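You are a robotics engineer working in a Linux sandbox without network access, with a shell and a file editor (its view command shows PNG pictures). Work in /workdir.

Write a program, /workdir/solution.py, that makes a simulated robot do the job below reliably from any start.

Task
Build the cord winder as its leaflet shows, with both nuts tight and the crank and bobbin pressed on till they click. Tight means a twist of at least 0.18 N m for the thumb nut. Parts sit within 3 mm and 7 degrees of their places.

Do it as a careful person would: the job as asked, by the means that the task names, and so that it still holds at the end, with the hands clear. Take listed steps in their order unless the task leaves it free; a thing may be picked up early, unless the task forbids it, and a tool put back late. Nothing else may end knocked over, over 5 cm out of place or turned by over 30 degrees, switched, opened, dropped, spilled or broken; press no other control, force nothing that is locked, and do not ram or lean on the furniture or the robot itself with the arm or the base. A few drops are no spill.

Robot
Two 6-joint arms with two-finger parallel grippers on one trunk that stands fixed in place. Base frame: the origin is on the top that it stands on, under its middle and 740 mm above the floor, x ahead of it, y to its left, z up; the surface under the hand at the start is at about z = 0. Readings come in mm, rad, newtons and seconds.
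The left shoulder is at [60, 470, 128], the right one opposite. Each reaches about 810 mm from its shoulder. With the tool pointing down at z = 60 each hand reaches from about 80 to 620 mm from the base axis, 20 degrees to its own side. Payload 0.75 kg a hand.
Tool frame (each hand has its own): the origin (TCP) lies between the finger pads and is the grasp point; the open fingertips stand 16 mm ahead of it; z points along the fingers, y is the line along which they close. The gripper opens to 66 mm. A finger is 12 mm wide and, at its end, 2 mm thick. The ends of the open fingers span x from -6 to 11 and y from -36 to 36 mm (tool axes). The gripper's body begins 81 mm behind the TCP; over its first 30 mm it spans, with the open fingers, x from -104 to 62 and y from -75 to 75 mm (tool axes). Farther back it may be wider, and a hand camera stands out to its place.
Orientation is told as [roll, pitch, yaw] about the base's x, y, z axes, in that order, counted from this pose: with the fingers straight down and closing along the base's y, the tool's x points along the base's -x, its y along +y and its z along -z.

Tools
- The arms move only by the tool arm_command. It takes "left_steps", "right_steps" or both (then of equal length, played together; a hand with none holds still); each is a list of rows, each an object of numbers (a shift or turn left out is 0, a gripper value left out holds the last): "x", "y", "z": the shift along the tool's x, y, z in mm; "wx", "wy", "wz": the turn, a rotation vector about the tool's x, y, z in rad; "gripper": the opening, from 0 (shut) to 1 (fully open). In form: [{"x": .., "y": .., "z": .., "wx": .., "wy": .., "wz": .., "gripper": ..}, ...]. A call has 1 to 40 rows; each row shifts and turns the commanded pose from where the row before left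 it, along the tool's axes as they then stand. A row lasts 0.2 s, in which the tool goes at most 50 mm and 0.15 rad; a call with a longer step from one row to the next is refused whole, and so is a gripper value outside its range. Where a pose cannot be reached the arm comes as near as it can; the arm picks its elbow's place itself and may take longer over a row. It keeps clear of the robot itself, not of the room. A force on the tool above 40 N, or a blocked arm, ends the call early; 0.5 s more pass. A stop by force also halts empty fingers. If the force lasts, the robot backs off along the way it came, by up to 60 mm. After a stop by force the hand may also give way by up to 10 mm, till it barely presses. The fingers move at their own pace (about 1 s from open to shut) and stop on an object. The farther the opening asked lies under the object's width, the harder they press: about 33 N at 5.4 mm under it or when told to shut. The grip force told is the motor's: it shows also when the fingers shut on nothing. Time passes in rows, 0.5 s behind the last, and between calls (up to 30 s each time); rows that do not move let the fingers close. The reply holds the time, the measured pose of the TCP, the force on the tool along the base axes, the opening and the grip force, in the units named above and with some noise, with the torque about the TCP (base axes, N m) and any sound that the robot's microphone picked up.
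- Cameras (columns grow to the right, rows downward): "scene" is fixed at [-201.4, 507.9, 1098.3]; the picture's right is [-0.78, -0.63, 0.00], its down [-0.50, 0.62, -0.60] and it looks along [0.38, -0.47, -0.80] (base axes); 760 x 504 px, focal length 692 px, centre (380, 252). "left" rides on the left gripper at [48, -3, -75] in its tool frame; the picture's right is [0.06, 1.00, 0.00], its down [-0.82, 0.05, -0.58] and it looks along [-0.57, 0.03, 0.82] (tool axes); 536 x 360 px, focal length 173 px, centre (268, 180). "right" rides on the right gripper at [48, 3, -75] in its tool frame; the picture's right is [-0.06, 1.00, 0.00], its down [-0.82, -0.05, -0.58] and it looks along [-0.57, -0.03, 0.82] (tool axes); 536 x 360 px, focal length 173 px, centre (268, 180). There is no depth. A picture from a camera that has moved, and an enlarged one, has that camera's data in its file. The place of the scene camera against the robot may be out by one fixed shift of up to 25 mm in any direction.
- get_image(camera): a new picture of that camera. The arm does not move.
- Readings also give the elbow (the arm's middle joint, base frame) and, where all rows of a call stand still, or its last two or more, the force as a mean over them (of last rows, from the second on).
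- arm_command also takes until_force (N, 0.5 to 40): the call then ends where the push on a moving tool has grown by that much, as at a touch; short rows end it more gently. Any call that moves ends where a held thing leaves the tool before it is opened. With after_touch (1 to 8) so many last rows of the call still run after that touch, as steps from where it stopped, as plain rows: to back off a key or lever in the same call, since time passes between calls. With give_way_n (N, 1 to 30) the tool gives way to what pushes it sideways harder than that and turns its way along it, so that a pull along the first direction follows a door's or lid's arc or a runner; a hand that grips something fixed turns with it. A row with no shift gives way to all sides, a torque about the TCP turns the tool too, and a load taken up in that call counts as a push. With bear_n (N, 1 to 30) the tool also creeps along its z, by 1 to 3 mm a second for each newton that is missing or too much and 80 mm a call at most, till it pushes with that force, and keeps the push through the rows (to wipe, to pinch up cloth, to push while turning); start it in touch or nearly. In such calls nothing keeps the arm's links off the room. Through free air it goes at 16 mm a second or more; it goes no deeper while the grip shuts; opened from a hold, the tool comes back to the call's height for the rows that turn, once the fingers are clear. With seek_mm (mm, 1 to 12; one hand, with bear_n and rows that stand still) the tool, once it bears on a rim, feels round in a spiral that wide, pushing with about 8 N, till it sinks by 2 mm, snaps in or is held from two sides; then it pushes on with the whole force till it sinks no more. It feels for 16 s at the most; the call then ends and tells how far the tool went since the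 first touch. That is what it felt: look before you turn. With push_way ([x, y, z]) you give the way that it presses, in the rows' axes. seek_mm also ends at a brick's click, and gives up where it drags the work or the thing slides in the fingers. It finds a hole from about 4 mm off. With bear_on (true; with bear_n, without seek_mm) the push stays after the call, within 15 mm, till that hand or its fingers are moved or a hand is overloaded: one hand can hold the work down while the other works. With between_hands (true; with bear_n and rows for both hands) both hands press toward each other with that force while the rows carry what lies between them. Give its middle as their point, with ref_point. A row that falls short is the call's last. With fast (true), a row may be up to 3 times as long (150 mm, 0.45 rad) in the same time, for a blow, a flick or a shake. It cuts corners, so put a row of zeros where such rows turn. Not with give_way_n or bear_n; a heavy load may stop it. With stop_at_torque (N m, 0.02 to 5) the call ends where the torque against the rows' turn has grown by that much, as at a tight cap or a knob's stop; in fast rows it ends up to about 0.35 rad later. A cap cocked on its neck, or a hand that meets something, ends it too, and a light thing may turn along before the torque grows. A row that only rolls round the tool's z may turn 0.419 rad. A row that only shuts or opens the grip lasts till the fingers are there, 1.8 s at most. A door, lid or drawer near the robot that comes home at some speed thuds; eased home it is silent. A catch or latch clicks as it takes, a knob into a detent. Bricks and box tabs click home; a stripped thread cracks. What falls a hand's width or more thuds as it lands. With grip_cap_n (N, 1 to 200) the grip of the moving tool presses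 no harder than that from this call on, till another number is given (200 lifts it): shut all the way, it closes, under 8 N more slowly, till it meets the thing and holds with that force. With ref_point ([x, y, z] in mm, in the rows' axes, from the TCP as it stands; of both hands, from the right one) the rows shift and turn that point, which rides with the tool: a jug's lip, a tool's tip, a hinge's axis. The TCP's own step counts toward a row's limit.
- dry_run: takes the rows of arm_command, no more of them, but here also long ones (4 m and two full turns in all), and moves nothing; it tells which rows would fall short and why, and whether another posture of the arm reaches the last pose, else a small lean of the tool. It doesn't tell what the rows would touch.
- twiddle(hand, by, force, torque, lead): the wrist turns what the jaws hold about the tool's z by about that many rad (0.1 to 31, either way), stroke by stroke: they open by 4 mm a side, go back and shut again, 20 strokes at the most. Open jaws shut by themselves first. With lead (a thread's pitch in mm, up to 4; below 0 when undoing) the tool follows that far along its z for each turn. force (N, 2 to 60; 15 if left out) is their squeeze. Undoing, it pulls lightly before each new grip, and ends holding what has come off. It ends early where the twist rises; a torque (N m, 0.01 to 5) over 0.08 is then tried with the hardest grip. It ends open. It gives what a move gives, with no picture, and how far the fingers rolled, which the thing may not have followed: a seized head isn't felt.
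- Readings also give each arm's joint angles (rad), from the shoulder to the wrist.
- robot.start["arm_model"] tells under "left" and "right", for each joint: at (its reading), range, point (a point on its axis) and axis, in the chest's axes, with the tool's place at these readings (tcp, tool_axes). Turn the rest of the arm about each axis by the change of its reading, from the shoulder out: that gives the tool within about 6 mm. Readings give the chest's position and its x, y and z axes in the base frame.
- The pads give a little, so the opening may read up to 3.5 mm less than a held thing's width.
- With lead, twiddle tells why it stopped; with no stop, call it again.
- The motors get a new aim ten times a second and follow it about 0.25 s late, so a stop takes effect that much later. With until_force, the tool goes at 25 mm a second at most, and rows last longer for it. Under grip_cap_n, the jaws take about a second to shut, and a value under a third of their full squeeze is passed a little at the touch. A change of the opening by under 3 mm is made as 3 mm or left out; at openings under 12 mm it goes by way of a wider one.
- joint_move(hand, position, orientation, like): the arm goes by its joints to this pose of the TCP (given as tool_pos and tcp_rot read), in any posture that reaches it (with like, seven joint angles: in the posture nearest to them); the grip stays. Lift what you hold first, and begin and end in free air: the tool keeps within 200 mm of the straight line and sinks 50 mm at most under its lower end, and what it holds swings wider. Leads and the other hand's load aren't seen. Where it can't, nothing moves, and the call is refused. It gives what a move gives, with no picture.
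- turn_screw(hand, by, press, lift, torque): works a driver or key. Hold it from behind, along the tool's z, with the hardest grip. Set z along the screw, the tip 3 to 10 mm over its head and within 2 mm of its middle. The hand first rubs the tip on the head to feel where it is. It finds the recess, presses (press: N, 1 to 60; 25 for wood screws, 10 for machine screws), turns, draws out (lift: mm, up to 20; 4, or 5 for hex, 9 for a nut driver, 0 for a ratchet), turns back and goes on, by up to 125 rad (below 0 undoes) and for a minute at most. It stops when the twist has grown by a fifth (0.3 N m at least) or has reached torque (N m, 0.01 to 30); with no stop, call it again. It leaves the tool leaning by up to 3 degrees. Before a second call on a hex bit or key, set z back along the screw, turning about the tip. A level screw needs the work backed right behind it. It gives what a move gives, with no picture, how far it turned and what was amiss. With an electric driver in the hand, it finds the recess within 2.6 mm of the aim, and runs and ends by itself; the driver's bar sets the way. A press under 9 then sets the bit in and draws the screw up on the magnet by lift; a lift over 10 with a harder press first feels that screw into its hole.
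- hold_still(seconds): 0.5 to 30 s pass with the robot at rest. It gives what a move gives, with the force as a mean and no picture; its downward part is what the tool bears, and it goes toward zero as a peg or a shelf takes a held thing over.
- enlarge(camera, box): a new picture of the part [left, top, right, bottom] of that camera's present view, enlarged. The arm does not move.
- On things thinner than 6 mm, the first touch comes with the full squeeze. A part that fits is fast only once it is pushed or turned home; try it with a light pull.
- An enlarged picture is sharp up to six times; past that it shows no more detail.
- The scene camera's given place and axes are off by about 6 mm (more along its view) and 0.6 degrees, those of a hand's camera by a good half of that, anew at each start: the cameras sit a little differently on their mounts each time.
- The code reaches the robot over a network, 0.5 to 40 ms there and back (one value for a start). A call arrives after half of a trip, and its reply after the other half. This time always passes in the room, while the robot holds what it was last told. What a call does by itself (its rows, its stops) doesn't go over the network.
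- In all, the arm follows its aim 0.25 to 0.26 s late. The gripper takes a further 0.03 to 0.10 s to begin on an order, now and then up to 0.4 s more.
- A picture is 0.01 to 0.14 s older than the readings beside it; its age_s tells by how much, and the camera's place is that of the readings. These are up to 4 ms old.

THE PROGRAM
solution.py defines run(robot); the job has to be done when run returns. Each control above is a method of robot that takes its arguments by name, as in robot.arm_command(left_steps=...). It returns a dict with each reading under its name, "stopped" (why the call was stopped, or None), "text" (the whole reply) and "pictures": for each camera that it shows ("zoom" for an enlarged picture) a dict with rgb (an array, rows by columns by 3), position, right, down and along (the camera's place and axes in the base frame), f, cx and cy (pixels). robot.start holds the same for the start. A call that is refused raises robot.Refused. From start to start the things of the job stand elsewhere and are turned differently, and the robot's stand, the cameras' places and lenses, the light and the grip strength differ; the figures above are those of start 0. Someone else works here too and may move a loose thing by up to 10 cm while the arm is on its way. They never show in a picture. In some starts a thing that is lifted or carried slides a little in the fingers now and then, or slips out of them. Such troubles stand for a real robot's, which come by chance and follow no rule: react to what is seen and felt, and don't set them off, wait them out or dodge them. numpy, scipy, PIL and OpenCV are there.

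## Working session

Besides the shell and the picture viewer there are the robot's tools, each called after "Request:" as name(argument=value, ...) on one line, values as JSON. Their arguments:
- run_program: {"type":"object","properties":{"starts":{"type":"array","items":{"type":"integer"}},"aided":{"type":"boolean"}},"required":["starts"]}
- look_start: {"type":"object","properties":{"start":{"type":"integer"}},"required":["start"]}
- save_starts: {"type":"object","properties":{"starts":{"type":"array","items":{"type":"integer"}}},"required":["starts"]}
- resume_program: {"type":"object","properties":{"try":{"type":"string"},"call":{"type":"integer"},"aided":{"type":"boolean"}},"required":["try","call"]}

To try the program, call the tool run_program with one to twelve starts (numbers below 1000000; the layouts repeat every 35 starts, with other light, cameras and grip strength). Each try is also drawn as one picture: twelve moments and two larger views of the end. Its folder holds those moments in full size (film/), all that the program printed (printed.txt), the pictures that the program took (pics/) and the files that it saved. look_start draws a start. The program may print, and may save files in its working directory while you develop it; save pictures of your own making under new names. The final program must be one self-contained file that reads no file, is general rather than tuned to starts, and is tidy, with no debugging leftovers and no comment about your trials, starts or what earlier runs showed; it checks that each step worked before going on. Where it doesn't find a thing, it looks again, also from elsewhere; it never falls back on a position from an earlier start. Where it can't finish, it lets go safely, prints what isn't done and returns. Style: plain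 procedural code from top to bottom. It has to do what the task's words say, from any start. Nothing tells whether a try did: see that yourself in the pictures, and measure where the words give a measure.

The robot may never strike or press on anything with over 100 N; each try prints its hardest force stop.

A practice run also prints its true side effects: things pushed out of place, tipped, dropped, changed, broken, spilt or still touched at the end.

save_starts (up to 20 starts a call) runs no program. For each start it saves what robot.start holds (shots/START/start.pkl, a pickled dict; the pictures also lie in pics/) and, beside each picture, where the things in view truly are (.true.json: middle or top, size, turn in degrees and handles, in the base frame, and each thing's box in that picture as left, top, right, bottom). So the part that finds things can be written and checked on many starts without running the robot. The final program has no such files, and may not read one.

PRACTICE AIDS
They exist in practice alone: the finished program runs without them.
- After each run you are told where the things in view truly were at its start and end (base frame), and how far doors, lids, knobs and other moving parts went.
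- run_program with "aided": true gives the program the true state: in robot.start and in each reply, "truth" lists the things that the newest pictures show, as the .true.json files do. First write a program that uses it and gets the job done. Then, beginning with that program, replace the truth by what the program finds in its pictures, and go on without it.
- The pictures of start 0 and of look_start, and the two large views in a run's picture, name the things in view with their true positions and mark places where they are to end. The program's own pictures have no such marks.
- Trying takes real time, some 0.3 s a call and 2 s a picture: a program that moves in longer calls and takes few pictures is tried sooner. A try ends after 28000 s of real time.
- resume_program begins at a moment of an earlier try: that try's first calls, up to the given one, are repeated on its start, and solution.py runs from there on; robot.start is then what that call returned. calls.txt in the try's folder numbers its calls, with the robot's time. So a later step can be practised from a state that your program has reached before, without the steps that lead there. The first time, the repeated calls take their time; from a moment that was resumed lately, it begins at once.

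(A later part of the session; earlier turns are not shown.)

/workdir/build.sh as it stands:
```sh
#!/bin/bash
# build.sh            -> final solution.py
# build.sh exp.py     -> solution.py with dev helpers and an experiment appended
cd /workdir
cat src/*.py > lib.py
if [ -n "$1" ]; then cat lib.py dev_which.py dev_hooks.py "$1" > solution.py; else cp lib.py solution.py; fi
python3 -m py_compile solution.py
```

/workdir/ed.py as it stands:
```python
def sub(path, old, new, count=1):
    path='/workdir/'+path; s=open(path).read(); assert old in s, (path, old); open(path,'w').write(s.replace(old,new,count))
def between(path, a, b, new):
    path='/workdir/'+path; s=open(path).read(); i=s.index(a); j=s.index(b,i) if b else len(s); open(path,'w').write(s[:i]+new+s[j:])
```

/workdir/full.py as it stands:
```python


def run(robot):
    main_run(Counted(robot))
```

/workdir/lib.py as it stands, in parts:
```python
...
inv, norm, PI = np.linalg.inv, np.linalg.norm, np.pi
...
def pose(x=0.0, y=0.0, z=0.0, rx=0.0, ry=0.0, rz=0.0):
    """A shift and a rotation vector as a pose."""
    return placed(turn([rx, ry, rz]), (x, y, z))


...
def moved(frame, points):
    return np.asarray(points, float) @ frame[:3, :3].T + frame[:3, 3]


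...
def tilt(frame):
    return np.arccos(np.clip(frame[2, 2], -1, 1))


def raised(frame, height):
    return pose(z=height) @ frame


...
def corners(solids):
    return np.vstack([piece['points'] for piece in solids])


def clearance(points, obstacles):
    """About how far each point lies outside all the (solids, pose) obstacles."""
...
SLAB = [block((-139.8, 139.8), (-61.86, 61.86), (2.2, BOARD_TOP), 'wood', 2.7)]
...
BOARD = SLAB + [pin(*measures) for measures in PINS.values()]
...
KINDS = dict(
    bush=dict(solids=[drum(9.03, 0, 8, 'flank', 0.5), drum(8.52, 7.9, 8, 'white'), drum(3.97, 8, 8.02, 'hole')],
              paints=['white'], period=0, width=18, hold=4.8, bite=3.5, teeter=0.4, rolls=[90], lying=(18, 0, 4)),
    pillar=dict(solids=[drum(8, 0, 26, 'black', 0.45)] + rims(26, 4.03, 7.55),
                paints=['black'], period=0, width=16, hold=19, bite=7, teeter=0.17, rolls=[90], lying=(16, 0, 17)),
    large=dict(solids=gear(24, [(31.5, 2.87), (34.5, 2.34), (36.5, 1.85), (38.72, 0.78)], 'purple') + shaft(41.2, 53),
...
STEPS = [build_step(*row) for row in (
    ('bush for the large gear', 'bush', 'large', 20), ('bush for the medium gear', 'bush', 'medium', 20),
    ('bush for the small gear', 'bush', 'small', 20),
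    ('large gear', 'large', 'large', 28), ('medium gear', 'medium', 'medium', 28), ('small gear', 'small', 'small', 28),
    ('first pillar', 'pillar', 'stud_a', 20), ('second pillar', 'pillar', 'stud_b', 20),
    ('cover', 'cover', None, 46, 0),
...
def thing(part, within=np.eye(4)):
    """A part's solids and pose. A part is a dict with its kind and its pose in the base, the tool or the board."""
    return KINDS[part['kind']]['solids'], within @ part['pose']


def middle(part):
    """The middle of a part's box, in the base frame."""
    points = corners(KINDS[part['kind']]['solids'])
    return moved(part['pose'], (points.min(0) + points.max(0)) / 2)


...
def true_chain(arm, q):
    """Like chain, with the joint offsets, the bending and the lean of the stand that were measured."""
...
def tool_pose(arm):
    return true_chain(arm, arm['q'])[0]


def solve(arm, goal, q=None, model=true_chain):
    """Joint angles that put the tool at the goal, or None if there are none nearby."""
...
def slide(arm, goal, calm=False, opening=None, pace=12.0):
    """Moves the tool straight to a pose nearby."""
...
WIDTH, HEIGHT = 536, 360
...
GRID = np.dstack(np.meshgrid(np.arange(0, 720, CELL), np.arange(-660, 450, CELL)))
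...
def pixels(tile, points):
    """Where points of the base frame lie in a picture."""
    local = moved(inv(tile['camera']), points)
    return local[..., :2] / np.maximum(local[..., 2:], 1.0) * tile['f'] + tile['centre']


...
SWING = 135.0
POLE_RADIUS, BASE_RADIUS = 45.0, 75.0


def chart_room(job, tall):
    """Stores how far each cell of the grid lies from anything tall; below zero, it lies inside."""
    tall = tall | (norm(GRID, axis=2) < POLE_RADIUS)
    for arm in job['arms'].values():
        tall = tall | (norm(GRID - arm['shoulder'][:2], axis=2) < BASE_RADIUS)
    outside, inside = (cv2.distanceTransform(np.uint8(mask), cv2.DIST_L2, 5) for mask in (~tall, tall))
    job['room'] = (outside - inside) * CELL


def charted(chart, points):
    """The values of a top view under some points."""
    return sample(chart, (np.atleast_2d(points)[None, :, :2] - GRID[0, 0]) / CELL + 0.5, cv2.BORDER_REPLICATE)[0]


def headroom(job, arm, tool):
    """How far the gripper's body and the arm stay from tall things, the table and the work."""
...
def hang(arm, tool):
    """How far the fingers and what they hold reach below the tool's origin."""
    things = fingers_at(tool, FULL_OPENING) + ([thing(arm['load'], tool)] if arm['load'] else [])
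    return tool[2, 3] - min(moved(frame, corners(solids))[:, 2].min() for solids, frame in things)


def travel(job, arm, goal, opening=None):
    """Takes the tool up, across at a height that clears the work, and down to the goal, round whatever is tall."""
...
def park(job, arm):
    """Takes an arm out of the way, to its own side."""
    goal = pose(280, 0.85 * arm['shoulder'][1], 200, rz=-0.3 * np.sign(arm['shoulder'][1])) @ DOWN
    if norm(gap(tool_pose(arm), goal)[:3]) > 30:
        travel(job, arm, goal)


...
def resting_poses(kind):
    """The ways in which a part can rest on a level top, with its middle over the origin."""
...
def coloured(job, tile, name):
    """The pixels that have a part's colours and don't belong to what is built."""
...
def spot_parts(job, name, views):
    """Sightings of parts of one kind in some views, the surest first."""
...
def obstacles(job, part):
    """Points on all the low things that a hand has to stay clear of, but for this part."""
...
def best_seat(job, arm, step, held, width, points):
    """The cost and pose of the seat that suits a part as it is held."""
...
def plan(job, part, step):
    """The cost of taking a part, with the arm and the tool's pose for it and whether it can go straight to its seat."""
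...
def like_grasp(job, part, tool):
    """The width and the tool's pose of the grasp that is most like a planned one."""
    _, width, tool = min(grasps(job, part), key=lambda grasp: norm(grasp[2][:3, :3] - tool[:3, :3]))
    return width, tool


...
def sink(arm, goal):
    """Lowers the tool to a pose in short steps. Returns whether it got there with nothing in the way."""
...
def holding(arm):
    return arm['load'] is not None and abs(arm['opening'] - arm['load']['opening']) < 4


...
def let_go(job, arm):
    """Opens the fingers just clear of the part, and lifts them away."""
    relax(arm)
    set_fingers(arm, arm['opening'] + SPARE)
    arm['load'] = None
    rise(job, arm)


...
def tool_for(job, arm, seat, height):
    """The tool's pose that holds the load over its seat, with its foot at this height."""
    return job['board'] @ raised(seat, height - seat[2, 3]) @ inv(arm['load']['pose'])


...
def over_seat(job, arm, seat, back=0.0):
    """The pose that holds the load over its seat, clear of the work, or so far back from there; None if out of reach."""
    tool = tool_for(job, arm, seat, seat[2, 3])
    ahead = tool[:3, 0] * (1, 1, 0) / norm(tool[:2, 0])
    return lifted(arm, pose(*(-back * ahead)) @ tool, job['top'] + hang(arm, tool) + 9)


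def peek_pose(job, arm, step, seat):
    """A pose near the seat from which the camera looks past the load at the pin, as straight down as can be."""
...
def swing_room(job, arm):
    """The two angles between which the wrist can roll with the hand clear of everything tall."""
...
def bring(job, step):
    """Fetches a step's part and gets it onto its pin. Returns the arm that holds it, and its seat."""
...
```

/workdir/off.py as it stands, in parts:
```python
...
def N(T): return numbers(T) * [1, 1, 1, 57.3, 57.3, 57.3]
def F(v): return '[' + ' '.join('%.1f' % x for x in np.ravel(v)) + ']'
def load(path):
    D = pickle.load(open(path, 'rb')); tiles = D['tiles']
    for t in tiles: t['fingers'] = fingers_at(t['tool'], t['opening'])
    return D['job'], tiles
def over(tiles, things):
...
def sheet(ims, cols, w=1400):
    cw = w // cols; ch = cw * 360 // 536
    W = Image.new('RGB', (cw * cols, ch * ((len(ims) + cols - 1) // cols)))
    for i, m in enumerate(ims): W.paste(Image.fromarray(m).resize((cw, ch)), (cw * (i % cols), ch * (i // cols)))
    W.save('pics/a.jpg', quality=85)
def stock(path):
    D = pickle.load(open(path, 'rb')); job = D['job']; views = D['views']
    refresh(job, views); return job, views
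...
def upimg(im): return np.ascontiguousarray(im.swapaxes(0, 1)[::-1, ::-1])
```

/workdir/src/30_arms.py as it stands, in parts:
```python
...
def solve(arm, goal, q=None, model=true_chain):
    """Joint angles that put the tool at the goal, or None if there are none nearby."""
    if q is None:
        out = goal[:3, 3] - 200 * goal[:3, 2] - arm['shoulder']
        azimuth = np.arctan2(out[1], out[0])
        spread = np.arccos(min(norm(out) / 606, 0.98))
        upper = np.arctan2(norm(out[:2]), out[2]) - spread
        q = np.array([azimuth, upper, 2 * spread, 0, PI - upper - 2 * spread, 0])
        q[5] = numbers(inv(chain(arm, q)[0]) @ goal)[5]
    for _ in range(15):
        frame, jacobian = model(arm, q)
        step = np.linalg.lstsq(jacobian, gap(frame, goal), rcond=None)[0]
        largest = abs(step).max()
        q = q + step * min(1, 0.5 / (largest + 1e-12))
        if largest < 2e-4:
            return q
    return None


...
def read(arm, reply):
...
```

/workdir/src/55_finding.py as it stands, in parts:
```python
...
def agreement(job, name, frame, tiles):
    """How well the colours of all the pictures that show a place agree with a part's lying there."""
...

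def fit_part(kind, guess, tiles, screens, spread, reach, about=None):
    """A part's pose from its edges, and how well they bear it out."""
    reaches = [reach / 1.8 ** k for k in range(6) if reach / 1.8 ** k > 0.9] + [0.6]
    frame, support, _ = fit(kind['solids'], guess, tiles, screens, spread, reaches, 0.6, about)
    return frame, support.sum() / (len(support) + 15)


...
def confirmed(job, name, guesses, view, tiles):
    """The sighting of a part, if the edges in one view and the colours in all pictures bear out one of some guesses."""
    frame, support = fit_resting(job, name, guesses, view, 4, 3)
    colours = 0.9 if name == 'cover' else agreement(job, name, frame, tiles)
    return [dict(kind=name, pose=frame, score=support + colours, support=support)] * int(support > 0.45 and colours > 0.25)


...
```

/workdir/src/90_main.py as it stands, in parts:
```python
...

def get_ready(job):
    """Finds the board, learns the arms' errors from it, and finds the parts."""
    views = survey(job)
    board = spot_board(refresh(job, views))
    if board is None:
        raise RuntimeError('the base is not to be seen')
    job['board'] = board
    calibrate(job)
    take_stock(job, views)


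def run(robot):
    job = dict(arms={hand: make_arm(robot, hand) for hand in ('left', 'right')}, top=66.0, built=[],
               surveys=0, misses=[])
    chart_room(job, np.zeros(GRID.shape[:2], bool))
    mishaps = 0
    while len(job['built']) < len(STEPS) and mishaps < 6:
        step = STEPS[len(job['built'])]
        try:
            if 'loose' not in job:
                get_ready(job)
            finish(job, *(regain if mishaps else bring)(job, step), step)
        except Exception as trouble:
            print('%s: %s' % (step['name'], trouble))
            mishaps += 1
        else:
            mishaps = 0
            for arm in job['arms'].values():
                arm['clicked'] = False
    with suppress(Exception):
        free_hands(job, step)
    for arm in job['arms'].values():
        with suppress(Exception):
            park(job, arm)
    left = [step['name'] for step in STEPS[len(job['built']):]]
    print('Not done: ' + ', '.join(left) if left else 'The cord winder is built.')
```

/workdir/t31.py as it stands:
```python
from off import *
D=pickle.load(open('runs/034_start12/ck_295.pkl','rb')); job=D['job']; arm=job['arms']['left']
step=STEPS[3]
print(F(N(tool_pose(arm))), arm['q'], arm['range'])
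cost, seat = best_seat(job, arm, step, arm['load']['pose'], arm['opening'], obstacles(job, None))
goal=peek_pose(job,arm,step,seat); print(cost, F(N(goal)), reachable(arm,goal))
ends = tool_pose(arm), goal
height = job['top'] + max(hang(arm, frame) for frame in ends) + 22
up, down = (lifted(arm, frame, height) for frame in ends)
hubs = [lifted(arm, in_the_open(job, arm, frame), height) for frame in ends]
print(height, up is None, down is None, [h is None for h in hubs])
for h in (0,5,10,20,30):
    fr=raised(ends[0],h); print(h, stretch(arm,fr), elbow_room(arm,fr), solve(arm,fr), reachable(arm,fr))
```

```bash
cd /workdir && python3 - <<'E'
from ed import *
sub('src/30_arms.py', "azimuth = np.arctan2(out[1], out[0])", "azimuth = np.arctan2(out[1], out[0]) * np.sign(arm['axes'][0, 2])")
E
./build.sh full.py; python3 t31.py; python3 - <<'E'
import json,glob,collections,pickle
import numpy as np
D=pickle.load(open('/workdir/runs/034_start12/ck_295.pkl','rb'))
for h,a in D['job']['arms'].items(): print(h,a['axes'].round(2).tolist(), a['at'])
f=sorted(glob.glob('/workdir/shots/*/pics/*scene.true.json')); print(len(f)); print(open(f[0]).read()[:500])
E
```

```text
[132.6 126.8 26.5 -52.9 160.8 5.4] [ 1.46  0.23  2.   -0.18  0.99 -2.2 ] [[-3.05  3.05]
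 [-1.82  1.22]
 [ 0.03  3.11]
 [-3.05  3.05]
 [-1.83  2.2 ]
 [-3.05  3.05]]
0.6217282987173922 [291.0 -100.9 101.0 84.0 141.1 -14.5] [ 1.2   0.76  0.84 -0.01  1.19 -0.11]
118.28689185046291 False False [False, False]
0 381.0083268449764 139.61865101518453 [ 1.46  0.23  2.   -0.18  0.99 -2.2 ] [ 1.46  0.23  2.   -0.18  0.99 -2.2 ]
5 382.28137824266577 136.72200262312663 [ 1.46  0.22  1.99 -0.18  1.   -2.19] [ 1.46  0.22  1.99 -0.18  1.   -2.19]
10 383.61537922379466 133.8836640087362 [ 1.46  0.21  1.99 -0.18  1.02 -2.19] [ 1.46  0.21  1.99 -0.18  1.02 -2.19]
20 386.46367646756045 128.38769407356642 [ 1.46  0.19  1.98 -0.18  1.05 -2.18] [ 1.46  0.19  1.98 -0.18  1.05 -2.18]
30 389.54792680828206 123.14148332694185 [ 1.46  0.17  1.96 -0.17  1.08 -2.18] [ 1.46  0.17  1.96 -0.17  1.08 -2.18]
left [[0.0, 0.0, -1.0], [0.0, 1.0, 0.0], [0.0, 1.0, 0.0], [-1.0, 0.0, 0.09], [0.0, 1.0, 0.0], [-0.02, 0.0, -1.0]] [ 2.79000e-03 -6.59700e-02  1.73154e+00 -1.75000e-03  1.49156e+00
  1.40000e-03]
right [[0.0, 0.0, 1.0], [-0.33, 0.94, 0.0], [-0.33, 0.94, 0.0], [0.91, 0.32, 0.27], [-0.33, 0.94, -0.0], [-0.01, -0.01, -1.0]] [ 3.40510e-01 -3.41210e-01  1.64183e+00 -1.05000e-03  1.85424e+00
  3.44000e-01]
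20
{"time_s": 0.0, "things": [{"name": "winder base", "centre": [280.0, -74.0, 33.0], "size": [280.0, 124.0, 66.0], "yaw": 93.0, "tilt": 0, "foot_top_z": [0.0, 66.0], "box": [318, 207, 444, 338]}, {"name": "white bush", "centre": [134.0, 32.0, 4.0], "size": [18.0, 18.0, 8.0], "yaw": -100.0, "tilt": 0, "foot_top_z": [0.0, 8.0], "box": [398, 345, 409, 356]}, {"name": "white bush", "centre": [150.0, -107.0, 4.0], "size": [18.0, 18.0, 8.0], "yaw": 159.0, "tilt": 0, "foot_top_z": [0.0, 8.0], "box": [437
```

```bash
cd /workdir && python3 - <<'E'
import json,glob,collections
import numpy as np
for s in range(20):
    P=[];other={}
    for f in glob.glob('/workdir/shots/%d/pics/*.true.json'%s):
        for t in json.load(open(f))['things']:
            if 'centre' not in t: continue
            if t['name']=='winder base': b=t['centre'][:2],t['yaw']
            elif any(k in t['name'] for k in ('bush','gear','pillar','nut','bobbin','crank','guide','spool')) : P.append(t['centre'][:2])
            else: other[t['name']]=t['centre'][:2]
    P=np.array(P); print(s,b,P.min(0),P.max(0), {k:v for k,v in other.items() if 'peg bar' not in k and 'board' not in k})
E
```

```text
0 ([280.0, -74.0], 93.0) [  96. -364.] [459. 271.] {}
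1 ([278.0, -64.0], -91.0) [  93. -349.] [465. 259.] {}
2 ([284.0, -79.0], 86.0) [  64. -438.] [448. 254.] {}
3 ([332.0, -133.0], -86.0) [ 140. -420.] [519. 207.] {}
4 ([283.0, -52.0], -93.0) [  66. -357.] [469. 184.] {}
5 ([341.0, -52.0], -89.0) [ 125. -429.] [532. 234.] {}
6 ([295.0, -61.0], -90.0) [  97. -367.] [538. 245.] {}
7 ([267.0, -66.0], -96.0) [ 113. -448.] [412. 263.] {}
8 ([308.0, -103.0], -90.0) [  87. -430.] [458. 248.] {}
9 ([288.0, -139.0], -85.0) [ 121. -395.] [484. 200.] {}
10 ([340.0, -159.0], -92.0) [ 119. -391.] [532. 231.] {}
11 ([315.0, -128.0], -89.0) [ 158. -510.] [589. 148.] {}
12 ([271.0, -130.0], -90.0) [ 101. -515.] [459. 216.] {}
13 ([307.0, -159.0], -87.0) [ 175. -486.] [503. 164.] {}
14 ([241.0, -136.0], 35.0) [  55. -442.] [533. 207.] {}
15 ([321.0, -130.0], -90.0) [ 153. -504.] [576. 128.] {}
16 ([292.0, -123.0], -93.0) [  84. -415.] [427. 253.] {}
17 ([286.0, -75.0], -94.0) [ 104. -357.] [477. 223.] {}
18 ([321.0, -130.0], -90.0) [  61. -459.] [549. 182.] {}
19 ([282.0, -52.0], -89.0) [  90. -391.] [452. 249.] {'stud rail': [404.0, 508.0]}
```

```bash
cd /workdir && grep -l "true.json" *.py; for f in $(grep -l "true.json" t*.py | tail -2); do echo "== $f"; cat $f | head -60; done
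```

```text
col.py
dv.py
t9.py
== t9.py
from dev_geo import *
import json
from util import sheet
far=[];gaps=[];near=[]
for s in range(20):
    T=json.load(open('shots/%d/pics/000_scene.true.json'%s)); T=T if isinstance(T,list) else T['things']
    P=[t for t in T if t['name'] in('white bush','large gear','medium gear','small gear','black pillar','cord spool','cord guide','thumb nut','crank','empty bobbin')]
    B=[t for t in T if t['name'] in('winder base','gear cover')]
    for i,a in enumerate(P):
        c=np.array(a['centre'][:2]); far.append((c[0],s,a['name'],c[1]))
        near.append((min(np.hypot(*(c-[60,470])),np.hypot(*(c-[60,-470]))),np.hypot(*c),s,a['name']))
        for b in P[:i]: gaps.append((np.hypot(*(c-b['centre'][:2]))-a['size'][0]/2-b['size'][0]/2,s,a['name'],b['name']))
        for b in B:
            d=abs((c-b['centre'][:2])@turn([0,0,np.radians(b['yaw'])])[:2,:2])-np.array(b['size'][:2])/2
            gaps.append((np.linalg.norm(np.maximum(d,0))-a['size'][0]/2,s,a['name'],b['name']))
    print(s,[(b['centre'][:2],b['yaw']) for b in B],len(P),end=' | ')
print(); print(sorted(far)[::-1][:12]); print([(round(g[0]),)+g[1:] for g in sorted(gaps)[:10]]); print([(round(g[0]),)+g[2:] for g in sorted(near)[:5]],[(round(g[0]),)+g[2:] for g in sorted(near)[-6:]],[(round(g[1]),)+g[2:] for g in sorted(near,key=lambda g:g[1])[:5]])
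ims=[]
for s in list(dict.fromkeys(f[1] for f in sorted(far)[::-1]))[:6]:
    p=pickle.load(open('shots/%d/start.pkl'%s,'rb'))['pictures']['scene']
    X,Y=np.meshgrid(np.arange(750,150,-2.5),np.arange(600,-650,-2.5),indexing='ij')
    u=pix(p,moved(inv(cam_of(p)),np.c_[X.ravel(),Y.ravel(),0*X.ravel()])).reshape(*X.shape,2).astype(np.float32)
    im=cv2.remap(p['rgb'],u,None,cv2.INTER_LINEAR); im[20::40,::4]=(0,0,255); im[::4,::40]=(0,0,255); cv2.putText(im,str(s),(5,20),0,0.7,(255,0,0),2); ims.append(im)
sheet(ims,'pics/a.png',3)
```

```bash
cd /workdir && python3 - <<'E'
from ed import *
sub('src/45_travel.py', "POLE_RADIUS, BASE_RADIUS = 45.0, 75.0\n", "POLE_RADIUS, BASE_RADIUS = 45.0, 75.0\n# A wall may stand this far to the side of an arm's base.\nWALL = 120.0\n")
sub('src/45_travel.py', "        tall = tall | (norm(GRID - arm['shoulder'][:2], axis=2) < BASE_RADIUS)\n",
 "        tall = tall | (norm(GRID - arm['shoulder'][:2], axis=2) < BASE_RADIUS)\n        tall = tall | (GRID[..., 1] * np.sign(arm['shoulder'][1]) > abs(arm['shoulder'][1]) + WALL)\n")
E
./build.sh full.py
cat > sim.py <<'E'
"""Ideal-kinematics dry run of the planner."""
import lib, sys, glob, pickle, time, copy
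from lib import *
from off import F, N
S=dict(room=99, log=[], where='')
def follow_(arm, path, calm=True, opening=None):
    job=S['job']
    for q in path:
        T=true_chain(arm,q)[0]; r=headroom(job,arm,T)
        if r<S['room']: S['room']=r; S['at']=T[:3,3].round()
    arm['q']=path[-1]
    if opening is not None: arm['opening']=opening
def poise_(arm, goal, height, within, probes):
    end=solve(arm,goal,arm['q'])
    if end is None: raise RuntimeError('poise out of reach')
    arm['q']=end; return 0
def grip_(job, arm, part, tool):
    width, tool = like_grasp(job, part, tool)
    slide(arm, raised(tool, 9)); poise_(arm,tool,0,0,0); arm['opening']=width
    job['loose'] = [o for o in job['loose'] if o is not part]
    arm['load']=dict(part,pose=inv(tool)@part['pose'],opening=width,lay=part)
def set_fingers_(arm,o): arm['opening']=min(o,66)
lib.follow=follow_; lib.poise=poise_; lib.grip=grip_; lib.set_fingers=set_fingers_
lib.dip=lambda *a:0; lib.relax=lambda a:None; lib.sight_load=lambda *a:None
lib.find_again=lambda job,arm,part:part
def la(job): raise RuntimeError('no plan')
lib.look_around=la
def enter_(job,arm,step):
    cost, seat = best_seat(job, arm, step, arm['load']['pose'], arm['opening'], obstacles(job, None))
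    S['seatcost']=cost
    if cost>150: raise RuntimeError('seat out of reach')
    travel(job, arm, peek_pose(job, arm, step, seat))
    slide(arm, over_seat(job, arm, seat)); slide(arm, tool_for(job, arm, seat, step['entry'] + 7)); slide(arm, tool_for(job, arm, seat, seat[2,3]))
    return seat
lib.enter=enter_
_plan=lib.choose
def choose_(job,step):
    part,way=_plan(job,step); c=plan(job,part,step)[0]
    S['log'].append('%s%s%s%s'%(way[0]['hand'][0].upper(), '%.0f'%(180-57.3*tilt(way[1])) if tilt(way[1])<PI-0.05 else '', '' if way[2] else '>', '[%.0f]'%c if c>12 else ''))
    return part,way
lib.choose=choose_
_sd=lib.set_down
def sd(job,arm,step):
    _sd(job,arm,step); S['log'].append(F(job['loose'][-1]['pose'][:2,3]))
lib.set_down=sd
def sim(job):
    S['job']=job; out=[]
    for step in STEPS[len(job['built']):]:
        S.update(room=99,log=[])
        try:
            arm,seat=lib.bring(job,step)
            extra=''
            if step['kind']=='nut':
                a,b=swing_room(job,arm); extra='(sw%.1f)'%(b-a) if b-a<4 else ''
            lib.let_go(job,arm)
        except RuntimeError as e:
            out.append('%s:%s !!%s'%(step['name'][:6],''.join(S['log']),e))
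            for a in job['arms'].values(): a['load']=None
            seat=step['seat']
        else:
            out.append('%s:%s%s%s'%(step['kind'][:3],''.join(S['log']),extra,'{room %.0f at %s}'%(S['room'],S['at']) if S['room']<3 else ''))
        job['built'].append(dict(kind=step['kind'],pose=seat))
        job['top'] = max(job['top'], moved(seat, corners(KINDS[step['kind']]['solids']))[:, 2].max())
    return ' '.join(out)
def first_stock(s):
    ps=sorted(glob.glob('runs/*_start%d/stock_*.pkl'%s), key=lambda p:(p.split('/')[1], -int(p.split('_')[-1][:-4])))
    if not ps: return None
    job=pickle.load(open(ps[-1],'rb'))['job']
    if job['built']: return None
    chart_room(job, job['room']<0)
    for a in job['arms'].values(): a['load']=None
    return job
if __name__=='__main__':
    for s in map(int,sys.argv[1:]):
        job=first_stock(s)
        if job: t=time.time(); print(s, sim(job), '%.0fs'%(time.time()-t), flush=True)
E
(python3 sim.py 0 1 3 4 5 6 7 > o1.txt 2>&1 &) ; python3 sim.py 8 9 10 11 12 13 > o2.txt 2>&1; sleep 10; cat o1.txt o2.txt
```

```text
0 bus:R bus:R bus:R lar:L29 med:L20 sma:L11 pil:R pil:R cov:R{room -13 at [ 423. -176.  121.]} nut:R nut:R bob:R11>[144.0 -119.9]R cra:L>[22][150.5 -23.5]R26>[382.1 -432.0]R gui:L>[342.0 276.0]L spo:R20 76s
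1 bus:R bus:R bus:R11 lar:L med:L11 sma:R pil:L pil:R cov:R11{room -22 at [415. -51. 121.]} nut:R>[180.0 6.0]L nut:R bob:R cra:L43>[143.9 45.9]L gui:L11>[180.0 23.9]R spo:R 84s
5 bus:R11 bus:R bus:R{room -13 at [ 480. -398.  105.]} lar:L med:L20 sma:L>[216.0 24.0]R pil:R>[234.0 -12.1]L pil:R cov:R11{room -1 at [457. -33.  24.]} nut:L second: !!no plan bob:R cra:L26>[396.1 253.7]L gui:R spo:R 55s
8 bus:R bus:R bus:R11{room -14 at [ 460. -269.  104.]} lar:L11 med:L29 sma:L>[198.0 -12.0]R pil:R11 pil:R cov:R{room -26 at [ 445. -105.  121.]} nut:R11>[198.0 -30.0]L nut:R29>[198.0 -12.0]R bob:R cra:L50>[161.8 -11.4]R gui:R spo:R 50s
9 bus:R bus:R bus:R lar:L20{room -4 at [279. 400. 199.]} med:R{room -6 at [280. 385. 198.]} sma:L29>[162.0 24.0]R{room -6 at [283. 389. 198.]} pil:R11 pil:R cov:R11{room -22 at [ 431. -105.  121.]} nut:R nut:R bob:R29>[126.2 -138.0]R{room 1 at [ 145. -334.   45.]} cra:L34>[148.9 55.7]R{room -8 at [281. 386. 197.]} gui:L>[162.1 41.9]R{room -6 at [280. 400. 200.]} spo:R 39s
10 bus:R bus:R bus:R lar:R med:L>[198.0 6.0]R sma:R29 pil:R pil:R11 cov:R{room -6 at [456. -90. 109.]} nut:R nut:R29>[180.0 6.0]R bob:R cra:L50>[24][207.0 39.6]R{room -36 at [402. 457. 123.]} gui:L>[180.0 -12.0]R spo:R 47s
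11 bus:R bus:R bus:L11>[162.0 42.0]R lar:R med:L29 sma:R pil:R pil:R cov:R nut:R nut:R29>[144.0 -156.0]R bob:R cra:L34>[161.8 -6.9]R gui:L>[180.0 6.0]R spo:R 36s
12 bus:R bus:R bus:R lar:L11 med:L29 sma:L>[180.0 42.0]R pil:R pil:R50>[162.0 -174.0]R cov:R11{room -22 at [440. -87. 121.]} nut:R nut:R bob:R29>[359.9 -443.9]R cra:R>[18][371.3 -419.6]R34>[418.4 -425.9]R gui:L>[162.0 24.1]R spo:R 76s
13 bus:R bus:R bus:R lar:L29 med:L>[216.0 24.0]R sma:L>[216.0 24.0]R pil:R pil:R20 cov:R nut:R nut:R bob:R cra:L43>[13][180.0 27.3]R gui:L>[198.0 42.0]R spo:R29 34s
```

```bash
cd /workdir && cat > t32.py <<'E'
from sim import *
job=first_stock(int(sys.argv[1]))
_tr=lib.travel
def tr(job,arm,goal,opening=None):
    a=tool_pose(arm); r0=S['room']; S['room']=99; _tr(job,arm,goal,opening)
    if S['room']<0: print(arm['hand'],F(N(a)),'->',F(N(goal)),'room %.0f'%S['room'],S['at'],'ends %.0f %.0f'%(headroom(job,arm,a),headroom(job,arm,goal)), arm['load'] and arm['load']['kind'])
    S['room']=min(r0,S['room'])
lib.travel=tr
print(sim(job))
from off import upimg, Image
r=job['room']; im=np.dstack([np.clip(128+r,0,255)]*3).astype(np.uint8); im[r<0]=(200,0,0); im[r>135]=(0,200,0)
Image.fromarray(upimg(im)).resize((740,480)).save('pics/a.jpg')
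E
python3 t32.py 10
```

```text
right [337.9 -231.1 111.0 118.5 -123.5 12.0] -> [456.5 -89.9 109.0 126.8 -127.7 -0.0] room -6 [456. -90. 109.] ends 86 -6 None
left [280.0 399.4 200.0 26.9 178.0 -0.0] -> [401.9 456.6 111.0 98.0 -97.4 45.5] room -36 [402. 457. 123.] ends 33 -36 None
left [401.9 456.6 112.3 98.0 -97.4 45.5] -> [222.3 4.5 118.9 -36.4 135.9 13.3] room -36 [402. 457. 112.] ends -36 29 crank
bus:R bus:R bus:R lar:R med:L>[198.0 6.0]R sma:R29 pil:R pil:R11 cov:R{room -6 at [456. -90. 109.]} nut:R nut:R29>[180.0 6.0]R bob:R cra:L50>[24][207.0 39.6]R{room -36 at [ 292. -365.  194.]} gui:L>[180.0 -12.0]R spo:R
```

View /workdir/pics/a.jpg

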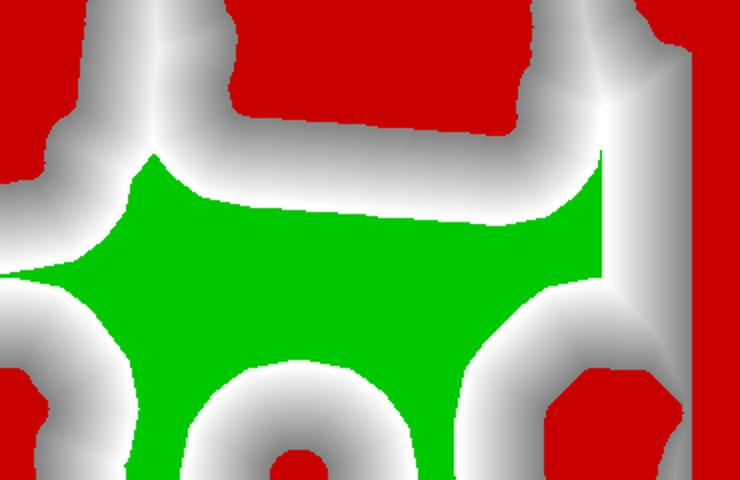

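```bash
cd /workdir && grep -h " stock " runs/034_start*/log.txt | grep -E "^1[0-9][0-9]/" | cut -c1-520; cat > t33.py <<'E'
from off import *
job, views = stock('runs/034_start10/stock_143.pkl')
for p in spot_parts(job,'crank',views): print(F(middle(p)),p['score'],p['support'],tilt(p['pose']))
tiles=[t for v in views for t in v]
P=np.array([119,109,10.])
c=[(norm(P-t['camera'][:3,3]),i) for i,t in enumerate(tiles) if (abs(pixels(t,P)-(268,180))<(268,180)).all()]
ims=[]
for d,i in sorted(c)[:4]:
    t=tiles[i]; ims+= [t['rgb'], np.dstack([coloured(job,t,'crank')*255]*3)]
sheet(ims,4)
E
python3 t33.py
```

```text
143/158 stock 34s bobbin[382.5 -375.0]1.66 spool[533.1 -384.4]1.66 cover[456.5 -91.9]1.66 large[145.5 -33.5]1.65 crank[381.9 440.5]1.63* nut[122.3 -352.4]1.59 medium[329.2 148.5]1.59 pillar[473.6 -241.2]1.57 nut[306.3 -338.6]1.56 small[259.4 130.2]1.52 guide[322.6 227.1]1.50 pillar[202.6 -144.1]1.50 bush[230.3 -260.2]1.40 bush[274.1 -394.4]1.40 bush[139.9 -112.3]1.40
131/140 stock 32s bobbin[425.9 -359.8]1.67 medium[601.0 145.1]1.65 large[187.9 -105.7]1.65 crank[328.7 72.5]1.62* cover[452.4 -129.6]1.62 spool[248.6 -511.8]1.60 guide[449.5 89.2]1.58 nut[164.8 -338.0]1.56 pillar[476.3 -296.6]1.50 nut[269.9 -360.7]1.47 small[217.1 9.3]1.46 pillar[419.7 -273.7]1.45 bush[209.9 -258.0]1.42 bush[362.7 -420.5]1.42 bush[447.6 38.8]1.38
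131/142 stock 37s large[134.6 130.3]1.68 cover[440.5 -83.6]1.64 nut[272.5 -515.1]1.64 crank[102.0 6.1]1.62* medium[335.6 90.4]1.59 bobbin[136.1 -319.4]1.59 spool[259.9 -409.8]1.56 small[460.8 160.4]1.55 nut[228.4 -325.0]1.52 guide[310.3 216.4]1.50 bush[376.4 -44.5]1.38 bush[184.7 -151.9]1.36 pillar[166.0 -38.5]1.36 bush[370.7 -356.6]1.30 pillar[120.0 -174.8]1.12*
137/155 stock 38s bobbin[440.3 -259.9]1.70 spool[206.8 -470.4]1.68 large[180.0 150.4]1.64 crank[295.5 123.9]1.63* cover[475.1 -107.7]1.62 nut[391.4 -416.7]1.62 guide[508.9 167.5]1.57 small[380.8 151.1]1.54 medium[421.1 61.7]1.53 nut[383.4 -485.8]1.50 pillar[445.3 -418.5]1.48 pillar[505.9 -355.1]1.48 bush[501.6 -446.6]1.43 bush[268.8 -400.2]1.36 bush[217.2 22.1]1.32
131/140 stock 32s crank[213.6 157.3]1.68* bobbin[325.6 -431.7]1.67 cover[444.8 -107.2]1.64 medium[399.2 246.1]1.63 nut[119.2 -345.5]1.63 guide[193.2 57.7]1.61 spool[347.5 -330.5]1.61 pillar[146.8 -282.6]1.59 pillar[181.4 -143.3]1.56 nut[208.5 -340.7]1.56 small[377.6 76.2]1.54 bush[194.3 -32.2]1.45 bush[133.8 -87.2]1.42 large[97.2 103.0]1.41 bush[464.7 -269.0]1.38
131/144 stock 40s bobbin[145.7 -339.3]1.68 cover[431.4 -108.3]1.63 spool[289.1 -365.1]1.61 large[422.3 201.8]1.59 crank[336.9 67.7]1.59* nut[151.6 -237.7]1.57 pillar[424.7 -247.4]1.56 nut[370.3 -352.6]1.54 guide[413.2 125.5]1.52 small[454.0 35.0]1.46 medium[139.3 29.8]1.42 bush[485.3 -394.8]1.39 pillar[227.1 -353.9]1.37 bush[141.7 -125.5]1.36 bush[122.3 -181.9]1.36
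[381.9 440.5 10.8] 1.6284757080558894 0.775176540855377 1.569253142821313
[117.8 105.2 8.7] 1.615097690565953 0.7998789207498466 1.5889174816350524
[633.8 389.5 10.9] 0.8579455529326763 0.5128885187121439 1.547762050042657
[355.5 -37.8 32.0] 0.7966782518611902 0.5411304500468148 1.382783402571963
```

View /workdir/pics/a.jpg

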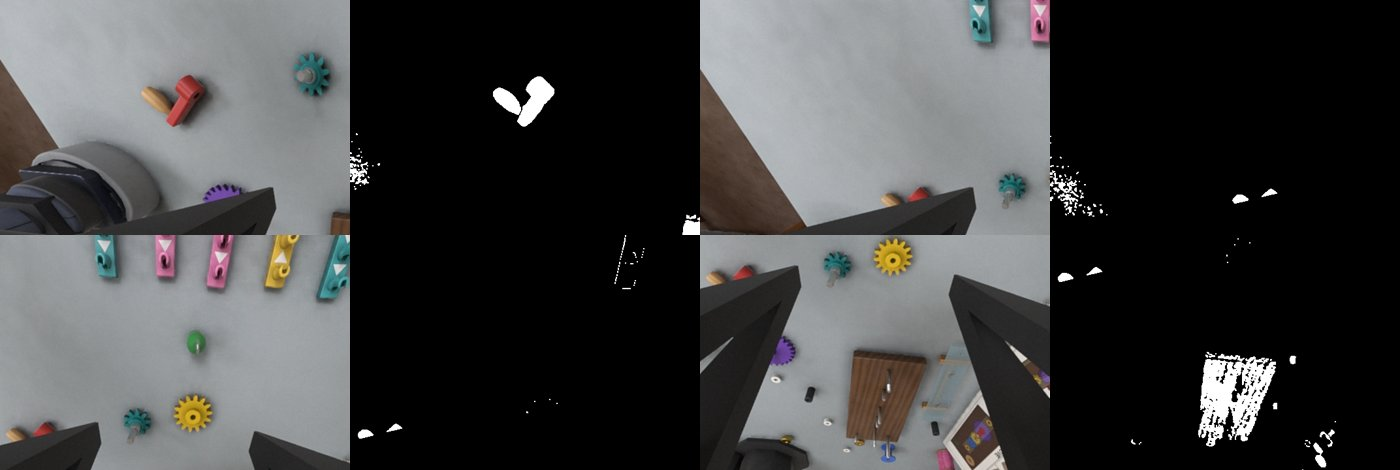

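```bash
cd /workdir && cat > t33.py <<'E'
from off import *
job, views = stock('runs/034_start10/stock_143.pkl')
ps=spot_parts(job,'crank',views)
tiles=[t for v in views for t in v]
P=np.array([382,440,10.])
c=[(norm(P-t['camera'][:3,3]),i) for i,t in enumerate(tiles) if (abs(pixels(t,P)-(268,180))<(268,180)).all()]
print(c)
ims=[]
for d,i in sorted(c)[:4]:
    t=tiles[i]; ims+= over([t],[thing(ps[0])])
    print(F(N(t['tool'])), t['hand'])
sheet(ims,2,1072)
E
python3 t33.py
```

```text
[(np.float64(690.2808405736284), 15), (np.float64(600.314498810068), 19)]
[312.6 -41.2 198.7 -133.8 119.0 -7.2] right
[315.5 -142.7 198.1 134.8 -118.8 7.7] right
```

View /workdir/pics/a.jpg

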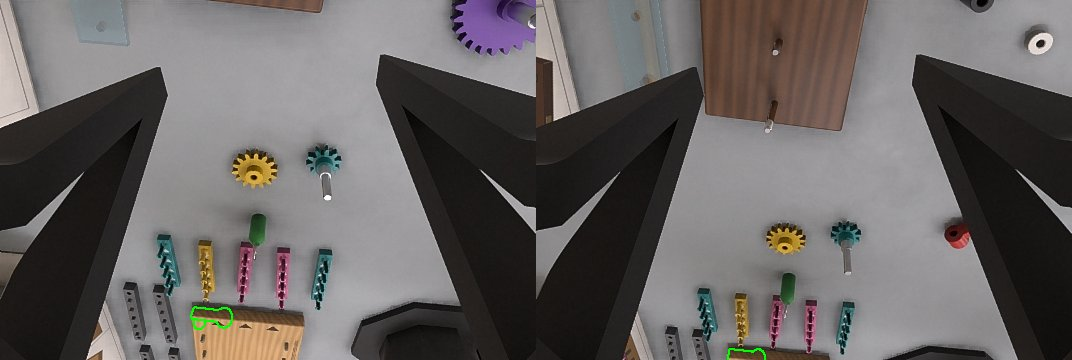

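```bash
cd /workdir && cat > t34.py <<'E'
from off import *
import sys, glob, json
NM={'white bush':'bush','large gear':'large','medium gear':'medium','small gear':'small','black pillar':'pillar','cord spool':'spool','cord guide':'guide','thumb nut':'nut','crank':'crank','empty bobbin':'bobbin','gear cover':'cover'}
for s in map(int,sys.argv[1:]):
    ps=sorted(glob.glob('runs/*_start%d/stock_*.pkl'%s), key=lambda p:(p.split('/')[1], -int(p.split('_')[-1][:-4])))
    if not ps: continue
    job,views=stock(ps[-1]); t0=time.time()
    if job['built']: continue
    T=[t for f in glob.glob('shots/%d/pics/*.true.json'%(s%35)) for t in json.load(open(f))['things'] if t['name'] in NM]
    out=[]
    for name in KINDS:
        if name=='cover': continue
        good,bad=[],[]
        for p in spot_parts(job,name,views):
            (good if any(NM[t['name']]==name and norm(middle(p)[:2]-t['centre'][:2])<22 for t in T) else bad).append(p)
        n=sum(st['kind']==name for st in STEPS)
        out.append('%s %s%s%s'%(name[:3],'%.2f'%min(p['score'] for p in good) if good else '-','(%d/%d)'%(len(good),n) if len(good)!=n else '','/%.2f%s'%(bad[0]['score'],F(middle(bad[0])[:2].round()).replace('.0','')) if bad and bad[0]['score']>0.95 else ''))
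    print(s,' '.join(out),'%.0fs'%(time.time()-t0),flush=True)
E
(python3 t34.py 0 1 5 6 7 > o1.txt 2>&1 &) ; python3 t34.py 8 9 10 11 12 13 > o2.txt 2>&1; cat o1.txt o2.txt
```

```text
0 bus 1.34/1.10[511 104] pil 1.29 lar 1.58 med 1.59 sma 1.40 nut 1.51/1.02[330 270] bob 1.58 cra 1.52/1.00[181 -319] gui 1.63 spo 1.64 33s
1 bus 1.29/1.12[490 115] pil 1.44/1.31[412 440] lar 1.73 med 1.57 sma 1.65 nut 1.49/1.11[534 -167] bob 1.52 cra 1.59 gui 1.56 spo 1.67 38s
5 bus 1.22/0.96[570 392] pil 1.35 lar 1.59 med 1.63 sma 1.56 nut 1.51/1.32[541 224] bob 1.65 cra 1.66/1.24[605 425] gui 1.56 spo 1.54/1.00[339 74] 25s
6 bus 1.38 pil 1.50/1.12[456 442] lar 1.73 med 1.57 sma 1.60 nut 1.62/1.01[429 138] bob 1.63 cra 1.68 gui 1.53 spo 1.58 29s
7 bus 1.34 pil 1.40 lar 1.67 med 1.50 sma 1.54/0.99[406 345] nut 1.55/1.22[306 279] bob 1.63 cra 1.63/1.10[591 458] gui 1.58 spo 1.69 37s
8 bus 1.38 pil 1.56 lar 1.41 med 1.63 sma 1.54 nut 1.56/1.24[554 -257] bob 1.67 cra 1.68/1.26[424 -615] gui 1.61 spo 1.61/1.20[415 -621] 35s
9 bus 1.36 pil 1.37 lar 1.59 med 1.42 sma 1.46 nut 1.54/1.13[337 300] bob 1.68 cra 1.59/1.58[294 444] gui 1.52 spo 1.61/1.32[262 443] 46s
10 bus 1.40 pil 1.50/1.26[161 -655] lar 1.65 med 1.59 sma 1.52 nut 1.56/1.15[596 -264] bob 1.66 cra 1.62/1.63[382 440] gui 1.50 spo 1.66/1.49[388 447] 32s
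11 bus 1.38 pil 1.45 lar 1.65 med 1.65 sma 1.46 nut 1.47/1.27[394 288] bob 1.67 cra 1.62 gui 1.58 spo 1.60 41s
12 bus 1.30 pil 1.12 lar 1.68 med 1.59 sma 1.55 nut 1.52/1.21[336 295] bob 1.59 cra 1.62/1.35[255 434] gui 1.50 spo 1.56/1.42[334 443] 35s
13 bus 1.32 pil 1.48 lar 1.64 med 1.53/1.04[388 305] sma 1.54 nut 1.50/1.13[299 146] bob 1.70 cra 1.63/1.61[278 446] gui 1.57 spo 1.68/1.37[281 445] 33s
```

```bash
cd /workdir && python3 - <<'E'
from ed import *
sub('src/55_finding.py', """    colours = 0.9 if name == 'cover' else agreement(job, name, frame, tiles)
""", """    colours = 0.9 if name == 'cover' else agreement(job, name, frame, tiles) * share_shown(name, frame, tiles)
""")
sub('src/55_finding.py', """def fit_part(kind, guess""", """def share_shown(name, frame, tiles):
    \"\"\"How much of a part at this pose lies within one or another of the nearby pictures.\"\"\"
    points = moved(frame, corners(KINDS[name]['solids']))
    return np.max([(abs(pixels(tile, points) - (WIDTH / 2, HEIGHT / 2)) < (WIDTH / 2, HEIGHT / 2)).all(1)
                   & (norm(points - tile['camera'][:3, 3], axis=1) < 480) for tile in tiles], axis=0).mean()


def fit_part(kind, guess""")
E
./build.sh full.py; (python3 t34.py 0 1 5 6 7 > o1.txt 2>&1 &) ; python3 t34.py 8 9 10 11 12 13 > o2.txt 2>&1; cat o1.txt o2.txt
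```

```text
0 bus 1.34/1.10[511 104] pil 1.29 lar 1.58 med 1.59 sma 1.40 nut 1.51/1.02[330 270] bob 1.58 cra 1.52/1.00[181 -319] gui 1.63 spo 1.64 24s
1 bus 1.29/1.12[490 115] pil 1.44 lar 1.73 med 1.57 sma 1.65 nut 1.49/1.11[534 -167] bob 1.52 cra 1.59 gui 1.56 spo 1.67 38s
5 bus 1.22/0.96[570 392] pil 1.35 lar 1.59 med 1.63 sma 1.56 nut 1.51/1.32[541 224] bob 1.65 cra 1.66/1.08[343 66] gui 1.56 spo 1.54/1.00[339 74] 24s
6 bus 1.38 pil 1.50/1.02[456 442] lar 1.73 med 1.57 sma 1.60 nut 1.62/1.01[429 138] bob 1.63 cra 1.68 gui 1.53 spo 1.58 30s
7 bus 1.34 pil 1.40 lar 1.67 med 1.50 sma 1.54/0.99[406 345] nut 1.55/1.22[306 279] bob 1.63 cra 1.63/1.02[90 -275] gui 1.58 spo 1.69 41s
8 bus 1.38 pil 1.56 lar 1.41 med 1.63 sma 1.54 nut 1.56/1.24[554 -257] bob 1.67 cra 1.68/0.99[309 -228] gui 1.61 spo 1.61 25s
9 bus 1.36 pil 1.37 lar 1.59 med 1.42 sma 1.46 nut 1.54/1.13[337 300] bob 1.68 cra 1.59/1.15[259 444] gui 1.52 spo 1.61 35s
10 bus 1.40 pil 1.50 lar 1.65 med 1.59 sma 1.52 nut 1.56/1.15[596 -264] bob 1.66 cra 1.62 gui 1.50 spo 1.66 31s
11 bus 1.38 pil 1.45 lar 1.65 med 1.65 sma 1.46 nut 1.47/1.27[394 288] bob 1.67 cra 1.62 gui 1.58 spo 1.60 38s
12 bus 1.30 pil 1.12 lar 1.68 med 1.59 sma 1.55 nut 1.52/1.21[336 295] bob 1.59 cra 1.62/1.22[333 435] gui 1.50 spo 1.56 37s
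13 bus 1.32 pil 1.48 lar 1.64 med 1.53/1.04[388 305] sma 1.54 nut 1.50/1.13[299 146] bob 1.70 cra 1.63/1.16[278 446] gui 1.57 spo 1.68/1.05[342 -29] 39s
```

```bash
cd /workdir && python3 - <<'E'
from ed import *
sub('src/90_main.py', """def get_ready(job):""", """def retire(job, arm):
    \"\"\"Lowers whatever a hand still holds onto what lies under it, lets go, and takes the arm out of the way.\"\"\"
    if holding(arm):
        tool = tool_pose(arm)
        sink(arm, raised(tool, hang(arm, tool) - tool[2, 3]))
        let_go(job, arm)
    park(job, arm)


def get_ready(job):""")
sub('src/90_main.py', """            park(job, arm)
    left =""", """            retire(job, arm)
    left =""")
E
./build.sh full.py; cat > t35.py <<'E'
from sim import *
def scatter(job,rng,lying=0.15):
    parts=[p for p in job['loose'] if p['kind']=='cover']
    known=[(BOARD,job['board'])]+[thing(p) for p in job['loose']]
    cl=job['clutter']; cl=cl[clearance(np.c_[cl,np.full(len(cl),5.)],[t for t,p in zip(known[1:],job['loose']) if p['kind']!='cover'])>25]; job['clutter']=cl
    for st in STEPS:
        k=st['kind']
        if k=='cover': continue
        poses=list(resting_poses(KINDS[k]))
        while True:
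            fr=poses[rng.integers(1,len(poses))] if (k=='crank' or rng.random()<lying) else poses[0]
            if k=='crank' and tilt(fr)<0.5: continue
            fr=pose(rng.uniform(55,600),rng.uniform(-515,290),rz=rng.uniform(0,7))@fr
            P=moved(fr,corners(KINDS[k]['solids']))
            if charted(job['room'],P).min()<22: continue
            if clearance(P*(1,1,0)+(0,0,8),[(SLAB,job['board'])]+[thing(p) for p in parts]).min()<18: continue
            if cKDTree(cl).query(P[:,:2])[0].min()<15: continue
            d=[norm(fr[:2,3]-a['shoulder'][:2]) for a in job['arms'].values()]
            if min(d)>560 or min(d)<135 or norm(fr[:2,3])<100: continue
            break
        parts.append(dict(kind=k,pose=fr,score=1.5))
    job['loose']=parts
_c=lib.choose
def ch(job,step):
    try: return _c(job,step)
    except RuntimeError:
        S['log'].append(str([(F(middle(p)[:2]),'%.1f'%tilt(p['pose'])) for p in job['loose'] if p['kind']==step['kind']])); raise
lib.choose=ch
if __name__=='__main__':
  for seed in map(int,sys.argv[1:]):
    rng=np.random.default_rng(seed); s=[0,1,6,7,8,9,10,11,12,13][seed%10]
    job=first_stock(s); scatter(job,rng)
    t=time.time(); r=sim(job); print(seed, ' '.join(w for w in __import__('re').split(r' (?=[a-z]{3}[a-z ]{0,3}:)',r) if '!!' in w or '{' in w and not w.startswith('cov') or w.count('>')>2 or '(sw' in w), '%.0fs'%(time.time()-t), flush=True)
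E
(timeout 570 python3 t35.py 0 1 2 3 4 5 6 7 > o1.txt 2>&1 &) ; timeout 570 python3 t35.py 8 9 10 11 12 13 14 15 > o2.txt 2>&1; cat o1.txt o2.txt
```

```text
0  49s
1 nut:L{room -7 at [427. 119. 121.]} 54s
2 cra:R26>[377.3 -432.1]R{room 1 at [ 345. -412.   32.]} spo:R{room -9 at [ 425. -376.  143.]} 54s
3 bob:R{room -4 at [ 518. -381.  121.]} 49s
4 bob:R{room -5 at [ 493. -430.  121.]} 40s
5 lar:R{room -17 at [ 458. -379.  114.]} med:L29{room -4 at [279. 400. 199.]} sma:R{room -6 at [280. 385. 198.]} nut:L{room -6 at [280. 400. 200.]} nut:L>[234.0 42.0]R{room -6 at [280. 400. 200.]} cra:L26>[20][155.4 66.5]R34>[363.4 -426.0]R{room -6 at [280. 400. 200.]} spo:R26>[30][366.4 -440.3]R{room -29 at [ 175. -345.   31.]} 59s
6 cra:R26>[18][389.9 -461.3]R{room -18 at [ 237. -411.   21.]} gui:R29{room -26 at [ 507. -456.  143.]} 54s
7 med:R17>[23][414.0 -398.5]R17>[416.9 -444.0]R{room -12 at [ 506. -391.   92.]} 61s
8 bus:R26>[22][376.0 -386.5]R34>[361.3 -390.8]R{room -1 at [ 189. -308.   19.]} med:R20{room -29 at [ 429. -456.  119.]} sma:R11{room -4 at [ 458. -265.  119.]} cra:R26>[353.9 -426.7]R{room 1 at [ 374. -459.   32.]} gui:R>[23][382.2 -402.1]R50>[378.0 -444.0]R{room -10 at [ 286. -496.  143.]} 97s
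9 bus:R26>[196.7 -137.2]R{room -4 at [ 191. -134.   13.]} pil:L>[18][222.5 35.3]R34>[12][379.9 -409.1]R{room -4 at [ 386. -413.   24.]} 104s
10 bob:R11>[450.0 -444.0]R{room -9 at [ 406. -391.  141.]} cra:R17>[28][335.5 -401.5]R50>[414.0 -426.0]R{room 2 at [ 236. -454.   70.]} spo:R43>[26][158.3 -36.4]L{room -36 at [ 203. -493.   34.]} 97s
11 nut:R17>[25][360.0 -378.5]R43>[416.5 -444.0]R{room -13 at [ 543. -492.   81.]} cra:R26>[21][400.1 -432.1]R{room -22 at [181. -42. 123.]} 111s
12 bus:R11{room -20 at [ 382. -285.  104.]} bus:R11{room -11 at [ 407. -387.  105.]} bob:R26>[13][328.5 -320.6]R{room -8 at [129.  41.  29.]} cra:R26>[21][389.5 -383.5]R50>[360.0 -408.0]R{room -5 at [ 429. -399.  124.]} gui:L11>[180.0 6.0]R{room -3 at [166. 256. 155.]} spo:R11{room -3 at [ 431. -189.  143.]} 48s
13 bus:R26>[21][360.0 -340.0]R34>[360.8 -301.3]R{room 2 at [ 395. -511.  104.]} 67s
```

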